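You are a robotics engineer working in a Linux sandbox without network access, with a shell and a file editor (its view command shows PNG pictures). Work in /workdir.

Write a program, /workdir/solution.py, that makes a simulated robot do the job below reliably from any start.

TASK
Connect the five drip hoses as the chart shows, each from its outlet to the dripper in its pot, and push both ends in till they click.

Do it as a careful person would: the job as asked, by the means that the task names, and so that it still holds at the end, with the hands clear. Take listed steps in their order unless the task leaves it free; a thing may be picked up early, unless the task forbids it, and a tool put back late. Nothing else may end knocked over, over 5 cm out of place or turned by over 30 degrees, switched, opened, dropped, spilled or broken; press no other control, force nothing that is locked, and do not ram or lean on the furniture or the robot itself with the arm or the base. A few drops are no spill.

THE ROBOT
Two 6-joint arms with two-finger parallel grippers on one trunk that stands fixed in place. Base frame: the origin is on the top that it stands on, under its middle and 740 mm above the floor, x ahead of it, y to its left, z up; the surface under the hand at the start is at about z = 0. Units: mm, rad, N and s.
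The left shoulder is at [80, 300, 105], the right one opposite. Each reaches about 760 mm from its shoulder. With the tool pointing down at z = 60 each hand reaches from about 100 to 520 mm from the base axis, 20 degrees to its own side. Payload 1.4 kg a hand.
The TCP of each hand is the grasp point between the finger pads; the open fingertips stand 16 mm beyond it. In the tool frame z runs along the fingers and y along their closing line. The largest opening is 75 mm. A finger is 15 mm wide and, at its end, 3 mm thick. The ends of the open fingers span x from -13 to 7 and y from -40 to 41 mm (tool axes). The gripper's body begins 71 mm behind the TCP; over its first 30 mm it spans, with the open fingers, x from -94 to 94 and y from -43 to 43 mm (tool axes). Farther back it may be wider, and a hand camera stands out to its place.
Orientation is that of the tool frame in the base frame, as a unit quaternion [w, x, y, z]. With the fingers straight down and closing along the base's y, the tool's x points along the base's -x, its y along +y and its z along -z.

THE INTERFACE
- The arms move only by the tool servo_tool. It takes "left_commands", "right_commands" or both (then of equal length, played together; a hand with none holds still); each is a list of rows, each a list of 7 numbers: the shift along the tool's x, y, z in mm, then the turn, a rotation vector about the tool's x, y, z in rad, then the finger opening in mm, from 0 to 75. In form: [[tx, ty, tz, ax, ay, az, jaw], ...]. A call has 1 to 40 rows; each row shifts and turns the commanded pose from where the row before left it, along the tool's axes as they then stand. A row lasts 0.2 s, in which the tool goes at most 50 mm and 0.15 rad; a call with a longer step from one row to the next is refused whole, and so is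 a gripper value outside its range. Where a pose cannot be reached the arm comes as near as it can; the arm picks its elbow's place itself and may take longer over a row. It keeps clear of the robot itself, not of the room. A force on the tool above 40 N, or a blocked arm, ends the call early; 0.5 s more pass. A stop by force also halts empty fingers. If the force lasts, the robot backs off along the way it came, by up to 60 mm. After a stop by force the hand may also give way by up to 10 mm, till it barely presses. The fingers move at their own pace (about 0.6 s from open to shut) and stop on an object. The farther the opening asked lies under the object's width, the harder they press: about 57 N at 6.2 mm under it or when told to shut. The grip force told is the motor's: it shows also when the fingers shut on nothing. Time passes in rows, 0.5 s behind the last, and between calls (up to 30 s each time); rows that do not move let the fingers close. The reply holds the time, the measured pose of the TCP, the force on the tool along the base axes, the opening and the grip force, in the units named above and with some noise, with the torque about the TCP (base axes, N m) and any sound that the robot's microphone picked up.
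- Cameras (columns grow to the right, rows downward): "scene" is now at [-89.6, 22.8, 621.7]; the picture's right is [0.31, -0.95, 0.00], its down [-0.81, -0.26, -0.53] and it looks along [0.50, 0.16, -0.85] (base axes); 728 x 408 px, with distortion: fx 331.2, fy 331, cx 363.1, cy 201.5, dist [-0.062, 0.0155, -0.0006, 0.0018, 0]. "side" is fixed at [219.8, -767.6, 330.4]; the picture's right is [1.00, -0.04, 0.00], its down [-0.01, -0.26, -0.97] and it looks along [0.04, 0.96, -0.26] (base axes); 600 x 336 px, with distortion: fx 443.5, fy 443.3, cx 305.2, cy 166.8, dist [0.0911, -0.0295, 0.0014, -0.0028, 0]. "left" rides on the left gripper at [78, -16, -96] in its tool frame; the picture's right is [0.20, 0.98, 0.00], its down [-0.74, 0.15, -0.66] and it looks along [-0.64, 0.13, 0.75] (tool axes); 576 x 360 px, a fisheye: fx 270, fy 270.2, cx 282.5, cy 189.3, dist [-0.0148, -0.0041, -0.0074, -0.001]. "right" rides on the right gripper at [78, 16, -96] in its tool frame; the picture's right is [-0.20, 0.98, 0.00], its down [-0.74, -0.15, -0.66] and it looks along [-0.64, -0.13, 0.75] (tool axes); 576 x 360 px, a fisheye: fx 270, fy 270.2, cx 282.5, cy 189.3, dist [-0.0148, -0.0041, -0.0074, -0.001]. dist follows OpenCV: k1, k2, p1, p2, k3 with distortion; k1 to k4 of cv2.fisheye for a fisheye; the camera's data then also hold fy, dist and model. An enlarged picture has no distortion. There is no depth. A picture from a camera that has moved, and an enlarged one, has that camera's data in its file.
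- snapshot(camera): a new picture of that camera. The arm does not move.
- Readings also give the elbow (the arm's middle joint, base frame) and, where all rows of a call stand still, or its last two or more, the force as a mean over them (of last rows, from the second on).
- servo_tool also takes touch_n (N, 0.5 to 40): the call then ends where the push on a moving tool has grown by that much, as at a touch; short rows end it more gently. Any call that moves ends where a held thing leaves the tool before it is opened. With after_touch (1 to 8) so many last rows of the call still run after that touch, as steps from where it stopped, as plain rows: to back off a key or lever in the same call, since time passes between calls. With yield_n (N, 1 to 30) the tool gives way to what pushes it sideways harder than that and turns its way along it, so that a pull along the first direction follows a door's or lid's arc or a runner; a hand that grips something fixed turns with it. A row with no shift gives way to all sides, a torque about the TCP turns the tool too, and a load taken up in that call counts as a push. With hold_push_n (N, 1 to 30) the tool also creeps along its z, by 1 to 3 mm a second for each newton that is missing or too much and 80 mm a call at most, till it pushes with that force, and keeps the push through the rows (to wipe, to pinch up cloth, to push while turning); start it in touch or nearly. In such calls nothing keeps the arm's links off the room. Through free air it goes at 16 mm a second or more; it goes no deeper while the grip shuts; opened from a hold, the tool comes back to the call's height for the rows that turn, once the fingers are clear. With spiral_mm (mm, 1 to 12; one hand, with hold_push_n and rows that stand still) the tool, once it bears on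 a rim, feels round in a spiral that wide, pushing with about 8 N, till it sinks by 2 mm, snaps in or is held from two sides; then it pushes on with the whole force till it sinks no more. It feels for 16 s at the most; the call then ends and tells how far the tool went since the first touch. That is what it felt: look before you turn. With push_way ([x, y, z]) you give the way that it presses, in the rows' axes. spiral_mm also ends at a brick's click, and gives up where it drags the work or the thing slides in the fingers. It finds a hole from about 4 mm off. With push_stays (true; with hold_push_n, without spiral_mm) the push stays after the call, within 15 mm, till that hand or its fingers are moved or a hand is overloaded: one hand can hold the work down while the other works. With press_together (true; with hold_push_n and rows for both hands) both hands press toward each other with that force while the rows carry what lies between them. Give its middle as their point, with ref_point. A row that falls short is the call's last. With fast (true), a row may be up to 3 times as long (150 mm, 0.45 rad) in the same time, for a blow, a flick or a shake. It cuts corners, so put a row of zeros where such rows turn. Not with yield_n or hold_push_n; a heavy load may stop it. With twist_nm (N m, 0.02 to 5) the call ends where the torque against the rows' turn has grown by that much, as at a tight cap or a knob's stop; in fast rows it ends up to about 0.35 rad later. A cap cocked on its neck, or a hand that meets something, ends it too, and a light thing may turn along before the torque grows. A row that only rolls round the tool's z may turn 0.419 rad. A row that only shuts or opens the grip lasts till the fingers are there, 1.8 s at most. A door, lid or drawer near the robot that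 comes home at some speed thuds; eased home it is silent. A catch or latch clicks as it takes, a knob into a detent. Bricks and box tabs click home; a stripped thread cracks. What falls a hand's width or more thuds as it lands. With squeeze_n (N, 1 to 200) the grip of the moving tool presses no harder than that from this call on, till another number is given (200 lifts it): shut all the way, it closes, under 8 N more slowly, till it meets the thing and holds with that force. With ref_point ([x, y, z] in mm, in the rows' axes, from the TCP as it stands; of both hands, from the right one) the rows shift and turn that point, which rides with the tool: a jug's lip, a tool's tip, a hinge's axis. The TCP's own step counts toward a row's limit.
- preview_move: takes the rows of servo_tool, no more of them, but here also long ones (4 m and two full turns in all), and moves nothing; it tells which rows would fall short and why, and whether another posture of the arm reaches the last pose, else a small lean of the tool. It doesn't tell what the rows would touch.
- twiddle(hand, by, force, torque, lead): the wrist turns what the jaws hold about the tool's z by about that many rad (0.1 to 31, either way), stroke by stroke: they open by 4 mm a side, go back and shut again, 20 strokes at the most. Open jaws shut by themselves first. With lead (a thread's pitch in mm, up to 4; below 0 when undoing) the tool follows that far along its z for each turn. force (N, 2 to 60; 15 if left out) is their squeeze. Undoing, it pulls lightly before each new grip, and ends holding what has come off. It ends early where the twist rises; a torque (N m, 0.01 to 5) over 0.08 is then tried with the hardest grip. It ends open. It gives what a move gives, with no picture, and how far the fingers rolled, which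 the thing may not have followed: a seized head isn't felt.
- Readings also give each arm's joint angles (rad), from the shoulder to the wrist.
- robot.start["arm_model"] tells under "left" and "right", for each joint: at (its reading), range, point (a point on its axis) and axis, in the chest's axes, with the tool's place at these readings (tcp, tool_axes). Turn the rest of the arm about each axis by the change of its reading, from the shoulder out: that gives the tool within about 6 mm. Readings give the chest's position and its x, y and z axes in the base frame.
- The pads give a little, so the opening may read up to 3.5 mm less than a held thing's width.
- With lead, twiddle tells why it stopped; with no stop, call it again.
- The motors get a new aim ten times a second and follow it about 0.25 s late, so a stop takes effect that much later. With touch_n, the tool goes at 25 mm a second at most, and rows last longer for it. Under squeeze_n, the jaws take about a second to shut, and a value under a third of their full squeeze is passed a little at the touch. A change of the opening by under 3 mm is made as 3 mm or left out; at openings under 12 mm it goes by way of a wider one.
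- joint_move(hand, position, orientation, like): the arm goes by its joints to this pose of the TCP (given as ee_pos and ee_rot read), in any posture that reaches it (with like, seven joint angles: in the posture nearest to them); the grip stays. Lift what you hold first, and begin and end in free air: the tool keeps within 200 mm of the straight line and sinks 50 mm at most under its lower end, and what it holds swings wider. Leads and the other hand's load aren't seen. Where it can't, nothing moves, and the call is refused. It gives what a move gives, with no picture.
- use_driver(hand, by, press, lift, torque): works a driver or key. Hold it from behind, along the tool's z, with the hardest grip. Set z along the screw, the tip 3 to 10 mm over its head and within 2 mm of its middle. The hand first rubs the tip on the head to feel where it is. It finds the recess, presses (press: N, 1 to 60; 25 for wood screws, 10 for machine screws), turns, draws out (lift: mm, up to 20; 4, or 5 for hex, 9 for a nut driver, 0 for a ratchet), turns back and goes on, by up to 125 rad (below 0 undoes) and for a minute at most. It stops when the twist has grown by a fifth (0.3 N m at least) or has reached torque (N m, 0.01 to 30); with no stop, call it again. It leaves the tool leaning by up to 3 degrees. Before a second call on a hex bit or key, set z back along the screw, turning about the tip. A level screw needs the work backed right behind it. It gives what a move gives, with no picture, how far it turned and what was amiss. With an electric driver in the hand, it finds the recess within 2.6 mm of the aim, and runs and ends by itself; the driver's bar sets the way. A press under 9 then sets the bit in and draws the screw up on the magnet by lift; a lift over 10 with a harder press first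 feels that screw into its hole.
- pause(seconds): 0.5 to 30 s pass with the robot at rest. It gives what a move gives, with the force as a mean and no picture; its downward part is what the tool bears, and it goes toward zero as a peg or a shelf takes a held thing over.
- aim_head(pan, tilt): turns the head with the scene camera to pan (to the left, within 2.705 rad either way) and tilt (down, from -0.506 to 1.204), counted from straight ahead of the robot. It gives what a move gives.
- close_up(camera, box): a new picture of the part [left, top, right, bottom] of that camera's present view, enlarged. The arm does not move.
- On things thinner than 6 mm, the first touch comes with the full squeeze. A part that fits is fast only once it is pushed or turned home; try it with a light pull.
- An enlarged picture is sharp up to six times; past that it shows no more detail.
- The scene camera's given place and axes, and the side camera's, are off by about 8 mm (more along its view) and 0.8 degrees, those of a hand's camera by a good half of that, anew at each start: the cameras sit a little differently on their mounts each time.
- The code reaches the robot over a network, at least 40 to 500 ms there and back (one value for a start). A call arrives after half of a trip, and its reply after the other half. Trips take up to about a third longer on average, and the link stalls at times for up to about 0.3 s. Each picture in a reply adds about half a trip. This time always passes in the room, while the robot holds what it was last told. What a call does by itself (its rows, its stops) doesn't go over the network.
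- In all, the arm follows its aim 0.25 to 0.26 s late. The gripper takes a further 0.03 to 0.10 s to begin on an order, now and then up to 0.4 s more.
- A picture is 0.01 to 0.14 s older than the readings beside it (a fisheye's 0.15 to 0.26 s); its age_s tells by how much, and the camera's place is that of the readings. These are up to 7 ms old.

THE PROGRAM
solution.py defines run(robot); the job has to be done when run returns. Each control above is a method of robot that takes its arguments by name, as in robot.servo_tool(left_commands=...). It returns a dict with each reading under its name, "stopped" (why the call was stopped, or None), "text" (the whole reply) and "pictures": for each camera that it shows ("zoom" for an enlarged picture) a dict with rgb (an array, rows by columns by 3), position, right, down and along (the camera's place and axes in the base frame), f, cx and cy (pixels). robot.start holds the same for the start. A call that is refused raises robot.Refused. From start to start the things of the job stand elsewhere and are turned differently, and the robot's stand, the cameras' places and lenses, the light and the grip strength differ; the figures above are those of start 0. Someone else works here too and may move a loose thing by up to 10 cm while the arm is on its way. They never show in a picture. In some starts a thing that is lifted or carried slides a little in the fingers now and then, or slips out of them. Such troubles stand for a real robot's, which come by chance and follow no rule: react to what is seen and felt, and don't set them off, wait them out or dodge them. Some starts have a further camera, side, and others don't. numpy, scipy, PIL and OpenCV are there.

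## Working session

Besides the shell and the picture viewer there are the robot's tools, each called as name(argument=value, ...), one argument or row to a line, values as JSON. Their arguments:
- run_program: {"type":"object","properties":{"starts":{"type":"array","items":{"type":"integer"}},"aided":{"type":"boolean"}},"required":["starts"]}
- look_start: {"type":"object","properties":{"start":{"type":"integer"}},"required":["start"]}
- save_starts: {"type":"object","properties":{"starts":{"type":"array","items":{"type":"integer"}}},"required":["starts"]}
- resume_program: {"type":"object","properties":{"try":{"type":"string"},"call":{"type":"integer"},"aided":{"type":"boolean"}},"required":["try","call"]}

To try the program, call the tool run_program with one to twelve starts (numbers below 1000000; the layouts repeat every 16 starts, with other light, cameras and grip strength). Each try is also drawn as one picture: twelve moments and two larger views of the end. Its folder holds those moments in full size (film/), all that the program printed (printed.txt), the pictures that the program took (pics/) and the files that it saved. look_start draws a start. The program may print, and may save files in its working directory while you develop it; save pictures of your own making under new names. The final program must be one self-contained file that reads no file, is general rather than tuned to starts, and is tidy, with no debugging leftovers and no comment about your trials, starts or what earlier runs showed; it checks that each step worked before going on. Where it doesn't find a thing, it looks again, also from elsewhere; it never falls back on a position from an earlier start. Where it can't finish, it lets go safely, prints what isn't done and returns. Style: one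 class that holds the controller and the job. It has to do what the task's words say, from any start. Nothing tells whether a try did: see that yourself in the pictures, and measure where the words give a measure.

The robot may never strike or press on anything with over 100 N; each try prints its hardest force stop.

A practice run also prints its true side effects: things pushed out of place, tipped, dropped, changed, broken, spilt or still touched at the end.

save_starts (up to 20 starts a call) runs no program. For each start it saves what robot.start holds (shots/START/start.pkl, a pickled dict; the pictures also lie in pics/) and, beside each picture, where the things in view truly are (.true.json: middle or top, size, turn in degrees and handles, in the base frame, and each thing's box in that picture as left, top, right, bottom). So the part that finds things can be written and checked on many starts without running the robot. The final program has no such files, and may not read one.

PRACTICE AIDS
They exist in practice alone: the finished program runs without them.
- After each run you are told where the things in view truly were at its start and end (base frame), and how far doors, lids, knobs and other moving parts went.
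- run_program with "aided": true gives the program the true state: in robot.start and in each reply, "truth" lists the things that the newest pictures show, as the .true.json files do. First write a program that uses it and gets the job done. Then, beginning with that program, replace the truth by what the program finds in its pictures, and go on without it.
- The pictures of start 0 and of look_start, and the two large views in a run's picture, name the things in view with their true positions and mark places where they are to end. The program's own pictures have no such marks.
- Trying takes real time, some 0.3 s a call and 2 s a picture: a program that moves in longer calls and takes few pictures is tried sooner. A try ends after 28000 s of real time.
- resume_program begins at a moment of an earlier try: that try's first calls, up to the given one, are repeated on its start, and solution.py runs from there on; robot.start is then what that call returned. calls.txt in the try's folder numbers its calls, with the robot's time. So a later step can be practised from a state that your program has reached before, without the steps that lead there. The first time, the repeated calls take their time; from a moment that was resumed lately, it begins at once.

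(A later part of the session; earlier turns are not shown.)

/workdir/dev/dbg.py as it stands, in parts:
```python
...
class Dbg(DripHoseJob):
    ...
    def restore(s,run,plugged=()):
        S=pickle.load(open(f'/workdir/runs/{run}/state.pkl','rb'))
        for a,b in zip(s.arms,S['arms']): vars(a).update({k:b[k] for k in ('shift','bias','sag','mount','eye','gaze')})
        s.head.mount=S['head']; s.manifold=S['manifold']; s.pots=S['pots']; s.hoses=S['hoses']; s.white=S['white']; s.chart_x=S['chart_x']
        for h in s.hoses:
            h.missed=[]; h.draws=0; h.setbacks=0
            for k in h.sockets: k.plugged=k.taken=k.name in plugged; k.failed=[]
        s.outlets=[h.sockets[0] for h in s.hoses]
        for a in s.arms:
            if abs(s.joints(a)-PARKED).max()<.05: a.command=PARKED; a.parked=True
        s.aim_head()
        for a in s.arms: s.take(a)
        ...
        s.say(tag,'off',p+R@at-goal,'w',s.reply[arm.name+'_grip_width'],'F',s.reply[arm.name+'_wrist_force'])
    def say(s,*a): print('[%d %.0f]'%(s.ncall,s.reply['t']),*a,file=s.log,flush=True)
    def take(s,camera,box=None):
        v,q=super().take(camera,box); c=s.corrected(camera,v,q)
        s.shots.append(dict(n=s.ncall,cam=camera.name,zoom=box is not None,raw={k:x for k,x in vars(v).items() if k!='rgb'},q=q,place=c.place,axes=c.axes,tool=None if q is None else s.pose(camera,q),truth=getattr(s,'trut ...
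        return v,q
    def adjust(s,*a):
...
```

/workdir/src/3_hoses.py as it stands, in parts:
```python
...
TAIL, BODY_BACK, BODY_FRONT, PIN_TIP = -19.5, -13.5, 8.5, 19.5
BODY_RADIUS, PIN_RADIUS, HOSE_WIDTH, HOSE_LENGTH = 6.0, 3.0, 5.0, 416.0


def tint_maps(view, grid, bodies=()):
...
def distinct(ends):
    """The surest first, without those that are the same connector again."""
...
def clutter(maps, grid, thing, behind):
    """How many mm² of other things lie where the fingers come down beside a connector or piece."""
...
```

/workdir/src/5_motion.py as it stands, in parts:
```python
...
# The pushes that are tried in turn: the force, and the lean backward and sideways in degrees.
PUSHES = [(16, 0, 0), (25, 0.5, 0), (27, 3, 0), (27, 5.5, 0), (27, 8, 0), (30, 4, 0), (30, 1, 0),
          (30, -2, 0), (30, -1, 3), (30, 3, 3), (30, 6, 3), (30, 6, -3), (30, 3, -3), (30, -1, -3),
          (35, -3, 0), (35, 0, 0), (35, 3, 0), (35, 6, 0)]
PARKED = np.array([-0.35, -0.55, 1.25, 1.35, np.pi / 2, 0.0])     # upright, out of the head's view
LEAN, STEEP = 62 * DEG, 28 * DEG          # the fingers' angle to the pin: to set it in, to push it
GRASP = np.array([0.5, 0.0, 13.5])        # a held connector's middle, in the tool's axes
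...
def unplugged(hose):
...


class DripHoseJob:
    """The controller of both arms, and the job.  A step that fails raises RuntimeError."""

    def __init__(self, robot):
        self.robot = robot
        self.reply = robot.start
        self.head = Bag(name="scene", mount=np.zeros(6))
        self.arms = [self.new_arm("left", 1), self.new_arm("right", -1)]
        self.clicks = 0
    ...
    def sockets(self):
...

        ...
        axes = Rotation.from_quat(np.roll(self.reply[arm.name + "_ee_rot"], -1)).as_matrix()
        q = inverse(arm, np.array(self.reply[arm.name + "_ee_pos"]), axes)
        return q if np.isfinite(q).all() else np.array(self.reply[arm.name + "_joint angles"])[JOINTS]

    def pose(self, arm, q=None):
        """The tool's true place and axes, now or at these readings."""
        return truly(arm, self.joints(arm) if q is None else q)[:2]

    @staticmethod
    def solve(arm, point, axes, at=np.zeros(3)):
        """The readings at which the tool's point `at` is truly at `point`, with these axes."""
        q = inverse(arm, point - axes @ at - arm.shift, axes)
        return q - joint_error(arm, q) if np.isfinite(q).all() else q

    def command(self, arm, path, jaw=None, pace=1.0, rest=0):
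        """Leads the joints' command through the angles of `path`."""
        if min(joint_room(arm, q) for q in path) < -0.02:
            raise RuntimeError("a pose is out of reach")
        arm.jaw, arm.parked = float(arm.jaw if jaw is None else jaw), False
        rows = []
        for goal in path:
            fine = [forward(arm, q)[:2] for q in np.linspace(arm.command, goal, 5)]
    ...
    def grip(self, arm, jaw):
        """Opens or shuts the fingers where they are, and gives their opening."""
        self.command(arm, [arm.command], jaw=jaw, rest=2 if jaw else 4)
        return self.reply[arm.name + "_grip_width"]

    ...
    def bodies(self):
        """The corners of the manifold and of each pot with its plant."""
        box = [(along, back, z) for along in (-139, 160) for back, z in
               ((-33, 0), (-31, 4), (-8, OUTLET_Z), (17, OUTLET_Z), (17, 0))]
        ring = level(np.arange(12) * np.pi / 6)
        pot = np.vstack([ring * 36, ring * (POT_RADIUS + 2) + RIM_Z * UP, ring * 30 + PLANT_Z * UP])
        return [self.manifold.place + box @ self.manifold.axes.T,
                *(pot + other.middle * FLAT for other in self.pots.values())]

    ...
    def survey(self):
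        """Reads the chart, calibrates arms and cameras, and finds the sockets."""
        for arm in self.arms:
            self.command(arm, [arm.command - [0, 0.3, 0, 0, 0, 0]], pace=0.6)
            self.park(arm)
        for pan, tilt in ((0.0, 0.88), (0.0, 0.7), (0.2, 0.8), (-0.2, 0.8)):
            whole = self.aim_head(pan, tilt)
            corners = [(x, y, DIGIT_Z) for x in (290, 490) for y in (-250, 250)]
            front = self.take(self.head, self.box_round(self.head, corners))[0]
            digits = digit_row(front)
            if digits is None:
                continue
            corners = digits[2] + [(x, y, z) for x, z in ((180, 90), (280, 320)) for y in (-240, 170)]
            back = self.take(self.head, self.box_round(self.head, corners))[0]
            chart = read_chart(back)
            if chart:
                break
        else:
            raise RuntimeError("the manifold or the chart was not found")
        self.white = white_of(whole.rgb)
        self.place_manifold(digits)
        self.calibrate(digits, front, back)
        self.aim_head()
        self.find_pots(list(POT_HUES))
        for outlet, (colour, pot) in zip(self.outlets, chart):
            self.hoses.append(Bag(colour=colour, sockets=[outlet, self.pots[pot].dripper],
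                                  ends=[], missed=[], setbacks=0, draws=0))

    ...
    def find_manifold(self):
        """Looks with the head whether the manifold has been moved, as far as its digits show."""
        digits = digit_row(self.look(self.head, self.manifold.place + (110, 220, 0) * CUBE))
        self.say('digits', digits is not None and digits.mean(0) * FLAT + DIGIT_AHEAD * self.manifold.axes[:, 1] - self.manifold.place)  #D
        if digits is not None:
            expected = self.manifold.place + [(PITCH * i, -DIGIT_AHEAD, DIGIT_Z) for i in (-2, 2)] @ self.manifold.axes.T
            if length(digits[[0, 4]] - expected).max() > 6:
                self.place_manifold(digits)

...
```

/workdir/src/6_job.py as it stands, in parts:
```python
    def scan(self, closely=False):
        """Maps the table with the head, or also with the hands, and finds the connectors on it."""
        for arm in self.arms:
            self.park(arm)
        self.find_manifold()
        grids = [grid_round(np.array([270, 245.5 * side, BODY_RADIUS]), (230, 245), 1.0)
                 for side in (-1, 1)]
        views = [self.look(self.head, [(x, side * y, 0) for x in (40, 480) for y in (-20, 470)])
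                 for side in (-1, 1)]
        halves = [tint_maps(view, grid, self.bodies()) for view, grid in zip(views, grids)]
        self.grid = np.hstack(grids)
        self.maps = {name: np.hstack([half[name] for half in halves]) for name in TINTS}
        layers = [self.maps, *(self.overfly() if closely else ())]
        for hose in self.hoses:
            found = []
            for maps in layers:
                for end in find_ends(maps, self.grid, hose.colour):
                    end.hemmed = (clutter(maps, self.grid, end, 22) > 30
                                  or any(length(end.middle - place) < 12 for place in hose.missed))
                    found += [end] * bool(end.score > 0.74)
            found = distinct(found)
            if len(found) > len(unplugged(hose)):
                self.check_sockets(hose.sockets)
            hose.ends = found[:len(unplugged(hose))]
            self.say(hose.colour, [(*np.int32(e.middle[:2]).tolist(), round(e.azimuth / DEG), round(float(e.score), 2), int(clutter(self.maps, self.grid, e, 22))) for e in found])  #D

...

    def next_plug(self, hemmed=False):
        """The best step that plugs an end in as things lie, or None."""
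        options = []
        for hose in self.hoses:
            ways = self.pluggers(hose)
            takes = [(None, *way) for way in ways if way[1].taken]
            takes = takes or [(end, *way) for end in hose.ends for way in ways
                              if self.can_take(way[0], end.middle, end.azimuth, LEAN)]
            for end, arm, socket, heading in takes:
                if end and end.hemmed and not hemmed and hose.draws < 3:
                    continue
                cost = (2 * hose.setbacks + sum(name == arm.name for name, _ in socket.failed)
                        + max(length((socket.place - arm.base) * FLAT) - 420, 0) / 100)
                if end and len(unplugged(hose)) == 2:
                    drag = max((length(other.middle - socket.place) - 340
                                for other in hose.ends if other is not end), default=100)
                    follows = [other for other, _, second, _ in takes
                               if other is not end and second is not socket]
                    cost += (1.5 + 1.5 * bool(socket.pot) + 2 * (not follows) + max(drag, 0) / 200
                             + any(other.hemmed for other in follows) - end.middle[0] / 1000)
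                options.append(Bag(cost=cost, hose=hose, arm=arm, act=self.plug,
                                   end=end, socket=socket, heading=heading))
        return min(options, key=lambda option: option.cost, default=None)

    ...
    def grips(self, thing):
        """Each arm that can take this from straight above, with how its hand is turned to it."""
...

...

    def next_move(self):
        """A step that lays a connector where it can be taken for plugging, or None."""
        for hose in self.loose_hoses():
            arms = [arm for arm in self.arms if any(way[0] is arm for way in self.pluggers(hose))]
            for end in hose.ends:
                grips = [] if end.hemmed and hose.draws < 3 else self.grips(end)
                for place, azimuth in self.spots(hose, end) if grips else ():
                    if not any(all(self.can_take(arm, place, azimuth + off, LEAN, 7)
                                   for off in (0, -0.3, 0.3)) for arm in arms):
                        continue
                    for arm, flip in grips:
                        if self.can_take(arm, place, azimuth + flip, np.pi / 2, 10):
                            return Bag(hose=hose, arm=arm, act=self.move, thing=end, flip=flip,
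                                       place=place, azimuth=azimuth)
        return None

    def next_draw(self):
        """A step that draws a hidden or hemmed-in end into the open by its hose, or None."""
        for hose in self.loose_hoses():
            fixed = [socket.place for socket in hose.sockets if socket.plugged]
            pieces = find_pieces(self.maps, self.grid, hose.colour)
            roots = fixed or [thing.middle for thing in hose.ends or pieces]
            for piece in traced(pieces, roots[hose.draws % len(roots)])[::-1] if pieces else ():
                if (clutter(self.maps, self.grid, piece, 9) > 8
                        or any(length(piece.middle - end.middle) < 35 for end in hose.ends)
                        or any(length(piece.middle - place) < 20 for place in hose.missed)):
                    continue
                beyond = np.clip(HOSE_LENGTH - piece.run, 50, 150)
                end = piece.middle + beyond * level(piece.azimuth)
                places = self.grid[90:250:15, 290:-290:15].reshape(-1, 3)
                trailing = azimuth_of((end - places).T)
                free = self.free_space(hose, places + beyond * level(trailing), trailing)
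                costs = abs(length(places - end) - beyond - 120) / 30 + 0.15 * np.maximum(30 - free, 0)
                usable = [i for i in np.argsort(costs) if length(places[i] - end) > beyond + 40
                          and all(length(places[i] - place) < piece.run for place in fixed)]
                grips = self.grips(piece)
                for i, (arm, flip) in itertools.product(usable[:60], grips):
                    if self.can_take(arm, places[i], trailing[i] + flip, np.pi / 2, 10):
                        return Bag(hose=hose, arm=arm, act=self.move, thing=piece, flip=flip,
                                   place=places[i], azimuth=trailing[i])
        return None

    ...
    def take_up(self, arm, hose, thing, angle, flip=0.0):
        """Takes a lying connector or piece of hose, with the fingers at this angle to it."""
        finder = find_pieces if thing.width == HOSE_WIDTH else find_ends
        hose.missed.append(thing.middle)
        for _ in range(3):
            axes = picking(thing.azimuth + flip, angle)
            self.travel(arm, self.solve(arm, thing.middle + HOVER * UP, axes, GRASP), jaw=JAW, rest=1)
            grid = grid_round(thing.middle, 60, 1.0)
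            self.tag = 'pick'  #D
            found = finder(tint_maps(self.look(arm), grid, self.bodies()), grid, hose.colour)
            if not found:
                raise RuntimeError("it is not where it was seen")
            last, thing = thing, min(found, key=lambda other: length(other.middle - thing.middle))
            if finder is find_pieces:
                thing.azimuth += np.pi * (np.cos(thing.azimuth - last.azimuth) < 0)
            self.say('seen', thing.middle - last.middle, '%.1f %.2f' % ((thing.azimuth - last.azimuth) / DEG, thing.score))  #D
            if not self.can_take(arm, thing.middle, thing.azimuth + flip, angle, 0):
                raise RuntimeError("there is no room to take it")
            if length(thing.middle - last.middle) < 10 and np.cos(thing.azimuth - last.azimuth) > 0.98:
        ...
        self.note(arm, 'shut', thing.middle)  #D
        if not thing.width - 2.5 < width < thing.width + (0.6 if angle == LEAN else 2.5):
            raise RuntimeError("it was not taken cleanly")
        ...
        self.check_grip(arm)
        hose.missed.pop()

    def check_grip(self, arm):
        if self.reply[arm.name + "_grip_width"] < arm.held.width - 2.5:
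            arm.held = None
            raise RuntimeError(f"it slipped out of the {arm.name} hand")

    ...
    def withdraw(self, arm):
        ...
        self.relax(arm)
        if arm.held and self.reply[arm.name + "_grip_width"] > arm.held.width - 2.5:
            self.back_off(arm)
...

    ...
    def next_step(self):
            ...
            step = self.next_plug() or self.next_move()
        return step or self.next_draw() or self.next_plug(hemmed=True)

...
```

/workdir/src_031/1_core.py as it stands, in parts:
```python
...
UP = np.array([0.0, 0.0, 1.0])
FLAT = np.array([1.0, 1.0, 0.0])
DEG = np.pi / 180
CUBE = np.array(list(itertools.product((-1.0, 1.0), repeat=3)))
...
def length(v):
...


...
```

View /workdir/tmp/a.png

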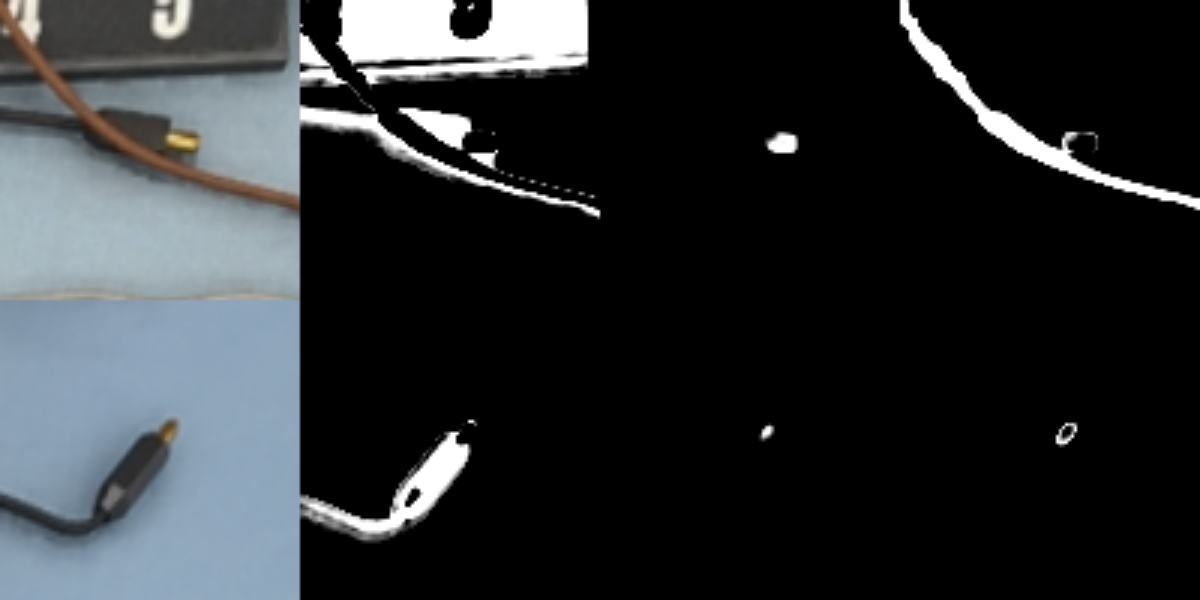

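```bash
cd /workdir; python3 - <<'E'
p='/workdir/src/5_motion.py'; s=open(p).read()
a=s.index("PUSHES = ["); b=s.index("PARKED =")
s=s[:a]+'''PUSHES = [(16, 1, 0), (28, 2, 0), (30, 4.5, 0), (30, 7, 0), (32, 3, 0), (32, 0, 0), (32, -2.5, 0),
          (32, 0, 3), (32, 3.5, 3), (32, 7, 3), (32, 9.5, 0), (32, 6, -3), (32, 2.5, -3), (32, -1, -3),
          (37, -2, 0), (37, 1.5, 0), (37, 4, 0), (37, 7, 0)]
'''+s[b:]
s=s.replace("if length(digits[[0, 4]] - expected).max() > 6:","if length(digits[[0, 4]] - expected).max() > 9:")
s=s.replace('''        """The corners of the manifold and of each pot with its plant."""''','''        """The corners of the manifold, of each pot with its plant, and of each standing connector."""''')
s=s.replace('''                *(pot + other.middle * FLAT for other in self.pots.values())]''','''                *(pot + other.middle * FLAT for other in self.pots.values()),
                *(socket.place + 15 * UP + (10, 10, 25) * CUBE for socket in self.sockets() if socket.taken)]''')
s=s.replace("ends=[], missed=[], setbacks=0, draws=0","ends=[], misses=[], setbacks=0, draws=0")
s=s.replace('''class DripHoseJob:''','''def missed(hose, thing, angle):
    """Whether taking the hose at this place, at this angle, has gone wrong before."""
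    return any(length(thing.middle - place) < 15 and angle == tried for place, tried in hose.misses)


class DripHoseJob:''')
s=s.replace('''LEAN, STEEP = 62 * DEG, 28 * DEG          # the fingers' angle to the pin: to set it in, to push it''','''SQUARE, LEAN, STEEP = 90 * DEG, 62 * DEG, 28 * DEG    # fingers to pin: to move, set in and push it''')
open(p,'w').write(s)
p='/workdir/src/6_job.py'; s=open(p).read()
s=s.replace("np.pi / 2","SQUARE")
s=s.replace('''                    end.hemmed = (clutter(maps, self.grid, end, 22) > 30
                                  or any(length(end.middle - place) < 12 for place in hose.missed))
                    found += [end] * bool(end.score > 0.74)
            found = distinct(found)
            if len(found) > len(unplugged(hose)):
''','''                    end.hemmed = clutter(maps, self.grid, end, 22) > 30
                    found.append(end)
            found = distinct(found)
            if sum(end.score > SURE for end in found) > len(unplugged(hose)):
''')
s=s.replace("def next_plug(self, hemmed=False):","def next_plug(self, picky=True):")
s=s.replace("if end and end.hemmed and not hemmed and hose.draws < 3:","if end and picky and self.is_awkward(hose, end, LEAN):")
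s=s.replace("def next_move(self):","def next_move(self, picky=True):")
s=s.replace("grips = [] if end.hemmed and hose.draws < 3 else self.grips(end)","grips = [] if picky and self.is_awkward(hose, end, SQUARE) else self.grips(end)")
s=s.replace('''    def next_plug(''','''    @staticmethod
    def is_awkward(hose, end, angle):
        """Whether to leave a connector be for now: others lie against it, or it was missed there."""
        return missed(hose, end, angle) or (end.hemmed and hose.draws < 3)

    def next_plug(''')
s=s.replace('''                if (clutter(self.maps, self.grid, piece, 9) > 8
                        or any(length(piece.middle - end.middle) < 35 for end in hose.ends)
                        or any(length(piece.middle - place) < 20 for place in hose.missed)):''','''                if (clutter(self.maps, self.grid, piece, 9) > 8 or missed(hose, piece, SQUARE)
                        or any(length(piece.middle - end.middle) < 35 for end in hose.ends)):''')
s=s.replace("hose.missed.append(thing.middle)","hose.misses.append((thing.middle, angle))").replace("hose.missed.pop()","hose.misses.pop()")
s=s.replace('''            if not found:
                raise RuntimeError("it is not where it was seen")''','''            found = [other for other in found if other.score > SURE]
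            if not found:
                raise RuntimeError("it is not where it was seen")''')
s=s.replace('''        if not thing.width - 2.5 < width < thing.width + (0.6 if angle == LEAN else 2.5):''','''        least = 0.8 if finder is find_pieces else thing.width - 2.5                 # a hose squashes
        if not least < width < thing.width + (0.6 if angle == LEAN else 2.5):''')
s=s.replace('''        if self.reply[arm.name + "_grip_width"] < arm.held.width - 2.5:
''','''        if self.opening(arm) < arm.held.width / 2:
''')
s=s.replace('''if arm.held and self.reply[arm.name + "_grip_width"] > arm.held.width - 2.5:''','''if arm.held and self.opening(arm) > arm.held.width / 2:''')
s=s.replace('''self.reply[arm.name + "_grip_width"]''','self.opening(arm)')
s=s.replace("self.next_plug(hemmed=True)","self.next_plug(picky=False) or self.next_move(picky=False)")
open(p,'w').write(s)
p='/workdir/src/5_motion.py'; s=open(p).read()
s=s.replace('''self.reply[arm.name + "_grip_width"]''','self.opening(arm)')
s=s.replace('''    def pose(self''','''    def opening(self, arm):
        return self.reply[arm.name + "_grip_width"]

    def pose(self''')
open(p,'w').write(s)
p='/workdir/src/3_hoses.py'; s=open(p).read()
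s=s.replace('''HOSE_LENGTH = 6.0, 3.0, 5.0, 416.0
''','''HOSE_LENGTH = 6.0, 3.0, 5.0, 416.0
SURE = 0.74                               # the score from which a connector or piece is beyond doubt
''')
open(p,'w').write(s)
p='/workdir/dev/dbg.py'; s=open(p).read()
s=s.replace("h.missed=[]","h.misses=[]")
s=s.replace("    def say(s,*a): print('[%d %.0f]'%(s.ncall,s.reply['t']),*a,file=s.log,flush=True)\n","""    def say(s,*a):
        print('[%d %.0f]'%(s.ncall,s.reply['t']),*a,file=s.log,flush=True)
        s.nfail=getattr(s,'nfail',0)+(a[0]=='FAIL'); s.nstep=getattr(s,'nstep',0)+(a[0]=='==')
        if a[0]=='==' and (s.nfail>=getattr(s,'maxfail',5) or s.nstep>20): raise KeyError('dev abort')
""")
open(p,'w').write(s)
E
dev/mk.sh dev/x7.py
```

```text
(no output)
```

run_program(
  starts=[109,126],
  aided=true,
)

```text
start 109: the program ran to its end; ended at 902 s after 586 calls; force stops 0; side effects: none; picture: runs/041_start109/film.png
truly, at the start (base frame, mm): green drip hose middle [206.0, -104.0, 3.0]; green hose connector middle [174.0, 120.0, 6.0], turned -168.0 degrees; green hose connector middle [242.0, -327.0, 6.0], turned -169.0 degrees; black drip hose middle [302.0, 18.0, 3.0]; black hose connector middle [306.0, 245.0, 6.0], turned 178.0 degrees; black hose connector middle [299.0, -208.0, 6.0], turned 178.0 degrees; white drip hose middle [155.0, -162.0, 3.0]; white hose connector middle [108.0, 59.0, 6.0], turned -169.0 degrees; white hose connector middle [201.0, -384.0, 6.0], turned -169.0 degrees; brown drip hose middle [242.0, 21.0, 3.0]; brown hose connector middle [243.0, 246.0, 6.0], turned 173.0 degrees; brown hose connector middle [285.0, -198.0, 6.0], turned -163.0 degrees; grey drip hose middle [205.0, -41.0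, 4.0]; grey hose connector middle [214.0, 185.0, 6.0], turned -178.0 degrees; grey hose connector middle [203.0, -266.0, 6.0], turned -171.0 degrees; purple orchid pot middle [407.0, -272.0, 74.0], turned -95.0 degrees
truly, at the end (base frame, mm): green drip hose middle [405.0, 4.0, 72.0]; green hose connector middle [368.0, 83.0, 53.0], turned -12.0 degrees; green hose connector middle [445.0, -25.0, 108.0], turned -169.0 degrees; black drip hose middle [371.0, 88.0, 87.0]; black hose connector middle [370.0, 33.0, 53.0], turned -11.0 degrees; black hose connector middle [398.0, 225.0, 107.0], turned 169.0 degrees; white drip hose middle [440.0, -162.0, 114.0]; white hose connector middle [388.0, -271.0, 107.0], turned 10.0 degrees; white hose connector middle [372.0, -17.0, 53.0], turned -173.0 degrees; brown drip hose middle [398.0, -13.0, 102.0]; brown hose connector middle [374.0, -67.0, 53.0], turned -11.0 degrees; brown hose connector middle [454.0, 87.0, 107.0], turned -156.0 degrees; grey drip hose middle [394.0, -72.0, 90.0]; grey hose connector middle [455.0, -144.0, 107.0], turned 10.0 degrees; grey hose connector middle [376.0, -117.0, 53.0], turned -125.0 degrees; red orchid pot middle [415.0, 235.0, 74.0], turned -63.0 degrees

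start 126: the program ran to its end; ended at 753 s after 474 calls; force stops 0; side effects: none; picture: runs/041_start126/film.png
truly, at the start (base frame, mm): green drip hose middle [244.0, 72.0, 5.0]; green hose connector middle [231.0, 294.0, 6.0], turned -173.0 degrees; green hose connector middle [270.0, -149.0, 6.0], turned -175.0 degrees; black drip hose middle [371.0, -48.0, 3.0]; black hose connector middle [334.0, 176.0, 6.0], turned -171.0 degrees; black hose connector middle [409.0, -271.0, 6.0], turned -171.0 degrees; white drip hose middle [253.0, -54.0, 3.0]; white hose connector middle [258.0, 171.0, 6.0], turned -175.0 degrees; white hose connector middle [249.0, -279.0, 6.0], turned -178.0 degrees; brown drip hose middle [310.0, 78.0, 3.0]; brown hose connector middle [288.0, 303.0, 6.0], turned -175.0 degrees; brown hose connector middle [331.0, -148.0, 6.0], turned -175.0 degrees; grey drip hose middle [225.0, 16.0, 3.0]; grey hose connector middle [221.0, 243.0, 6.0], turned -179.0 degrees; grey hose connector middle [230.0, -210.0, 6.0], turned -179.0 degrees; red orchid pot middle [453.0, 278.0, 74.0], turned -101.0 degrees
truly, at the end (base frame, mm): green drip hose middle [497.0, 23.0, 82.0]; green hose connector middle [429.0, 124.0, 54.0], turned -12.0 degrees; green hose connector middle [491.0, 21.0, 107.0], turned -170.0 degrees; black drip hose middle [442.0, 136.0, 100.0]; black hose connector middle [434.0, 281.0, 107.0], turned -54.0 degrees; black hose connector middle [429.0, 74.0, 53.0], turned -169.0 degrees; white drip hose middle [524.0, -111.0, 130.0]; white hose connector middle [429.0, 24.0, 53.0], turned -11.0 degrees; white hose connector middle [501.0, -237.0, 107.0], turned -170.0 degrees; brown drip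 hose middle [505.0, 97.0, 115.0]; brown hose connector middle [489.0, 139.0, 107.0], turned -10.0 degrees; brown hose connector middle [429.0, -26.0, 53.0], turned -169.0 degrees; grey drip hose middle [530.0, -126.0, 120.0]; grey hose connector middle [428.0, -75.0, 53.0], turned -10.0 degrees; grey hose connector middle [506.0, -97.0, 108.0], turned -170.0 degrees; red orchid pot middle [453.0, 278.0, 74.0], turned -101.0 degrees
```

```bash
cd /workdir; tmp/sum.sh 041
```

```text
## 041_start109
[62] green L o1 [174 119] -10 | w-3.4 T4 16:4 28:4 SNAP 30:2
[106] green R blue [ 242 -266] 10 | w-3.4 T8 16:5 28:4 30:2 30:1 32:3 32:6 32:6 SNAP 32:4
[154] black L o2 [304 245] -10 | w-2.4 w-2.8 T0 16:1 28:1 SNAP 30:3
[196] grey R o5 [ 229 -241] 10 | w-3.6 T2 16:2 28:3 30:4 30:5 SNAP 32:1
[248] white R o3 [ 206 -383] 10 | w-4.3 T3 16:2 SNAP 28:1
[288] white R purple [108 48] 10 | w-4.4 T3 16:3 SNAP 28:2
[323] brown L o4 [243 247] -10 | w-2.3 w-2.5 T2 16:2 SNAP 28:3
[368] grey L MOVE [224 138] 12 [155 54] 143 |
[391] grey R orange [155 56] 10 | w-4.9 T4 16:4 SNAP 28:3
[429] black L MOVE [283 -12] 5 [280 84] -111 |
[451] brown R MOVE [ 286 -185] 12 [110 24] 162 |
[474] brown L yellow [110 17] -20 | w-3.1 T2 16:2 SNAP 28:1
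[512] black R MOVE [ 277 -102] 12 [ 140 -110] -148 |
[534] black L red [ 137 -118] -10 | w-2.8 T4 16:3 28:3 30:1 30:2 SNAP 32:1 
end 585 898 ring  0.23 0.36 0.05 0.20 0.45 0.18 0.05 0.18 0.01 -0.01
## 041_start126
[62] green L o1 [224 297] -10 | w-3.9 T2 16:3 SNAP 28:3
[105] green R blue [ 262 -149] 10 | w-3.4 T1 16:2 SNAP 28:2
[141] brown R o4 [ 324 -146] 10 | w-3.5 T1 16:1 SNAP 28:1
[179] brown L yellow [281 298] -10 | w-3.5 T1 16:1 SNAP 28:2
[217] white L o3 [252 174] -10 | w-3.1 T7 16:5 28:5 SNAP 30:2
[263] white R purple [ 243 -271] 10 | w-3.1 T1 16:1 SNAP 28:2
[300] black R o2 [ 401 -269] 10 | w-4.2 T0 16:2 SNAP 28:1
[345] black L red [332 171] -10 | w-4.6 T1 16:0 SNAP 28:0
[385] grey L o5 [215 246] -10 | w-4.7 T3 16:4 SNAP 28:4
[424] grey R orange [ 216 -215] 10 | w-3.4 T2 16:2 28:3 30:5 SNAP 30:7 
end 473 748 ring  0.16 0.21 0.13 0.11 -0.02 0.25 0.00 0.24 -0.00 0.24
```

```bash
cd /workdir && ls && wc -l src/*.py dev/*.py && cat dev/mk.sh && cat dev/x7.py && cat tmp/sum.sh
```

```text
__pycache__
dev
pics
runs
shots
solution.py
src
src_031
start0
tmp
   142 src/1_core.py
   240 src/2_vision.py
   145 src/3_hoses.py
    79 src/4_outlines.py
   459 src/5_motion.py
   447 src/6_job.py
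   162 dev/base.py
    55 dev/dbg.py
    30 dev/e1.py
    14 dev/e2.py
    22 dev/e3.py
    15 dev/e4.py
    17 dev/e5.py
    23 dev/e6.py
    33 dev/t1.py
    16 dev/x1.py
    23 dev/x2.py
     9 dev/x3.py
    20 dev/x4.py
    18 dev/x5.py
    24 dev/x6.py
     5 dev/x7.py
    12 dev/x8.py
    21 dev/x9.py
  2031 total
#!/bin/bash
cd /workdir; if [ $# -gt 0 ]; then cat src/*.py dev/dbg.py "$@" > solution.py; else cat src/*.py | grep -v '#D$' > solution.py; fi; python3 -m py_compile solution.py
def run(robot):
    g=Dbg(robot)
    try: g.run()
    except Exception: g.say(traceback.format_exc()); print(traceback.format_exc()[-300:])
    g.dump()
#!/bin/bash
# short summary of runs matching $1
for r in /workdir/runs/$1*; do echo "## $(basename $r)"; python3 - $r/log.txt <<'P'
import sys,re
out='';n=t0='';ring=''
for l in open(sys.argv[1]):
    m=re.match(r'\[(\d+) (\d+)\] (.*)',l)
    if not m:
        if re.match(r'\s+File|\w+Error',l): out+='\n'+l.rstrip()[:150]
        continue
    n,t0=m[1],m[2]; t=re.sub(r' +',' ',m[3])
    if t.startswith('=='): out+='\n[%s] %s |'%(m[1],re.sub(r'\.\d* ?',' ',t[3:]).replace(' 6 ]',']').replace('PLUG ','').replace('the ','').replace(' pot','').replace('outlet ','o').replace('left','L').replace('right','R'))
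    elif t.startswith('worked'): out+=' w'+re.findall(r'-?[\d.]+',t)[2]
    elif t.startswith('tilt'): out+=' T'+''.join(re.findall(r'\((\d+),',t))
    elif t.startswith('push'): out+=' %s:%s'%(t.split()[1],''.join(re.findall(r'\((\d+),',t)))
    elif t.startswith('!!') and 'None snap' in t: out+=' SNAP'
    elif t.startswith('ring'): ring+=' '+t.split()[-1]
    elif t.startswith(('FAIL','!!','Trace','NOTE')): out+=' [%s] '%m[1]+t.replace('servo_tool stopped in row','row').replace('; the commanded pose is now the measured one','')[:110]
print(out[1:], '\nend',n,t0,'ring',ring)
P
done
```

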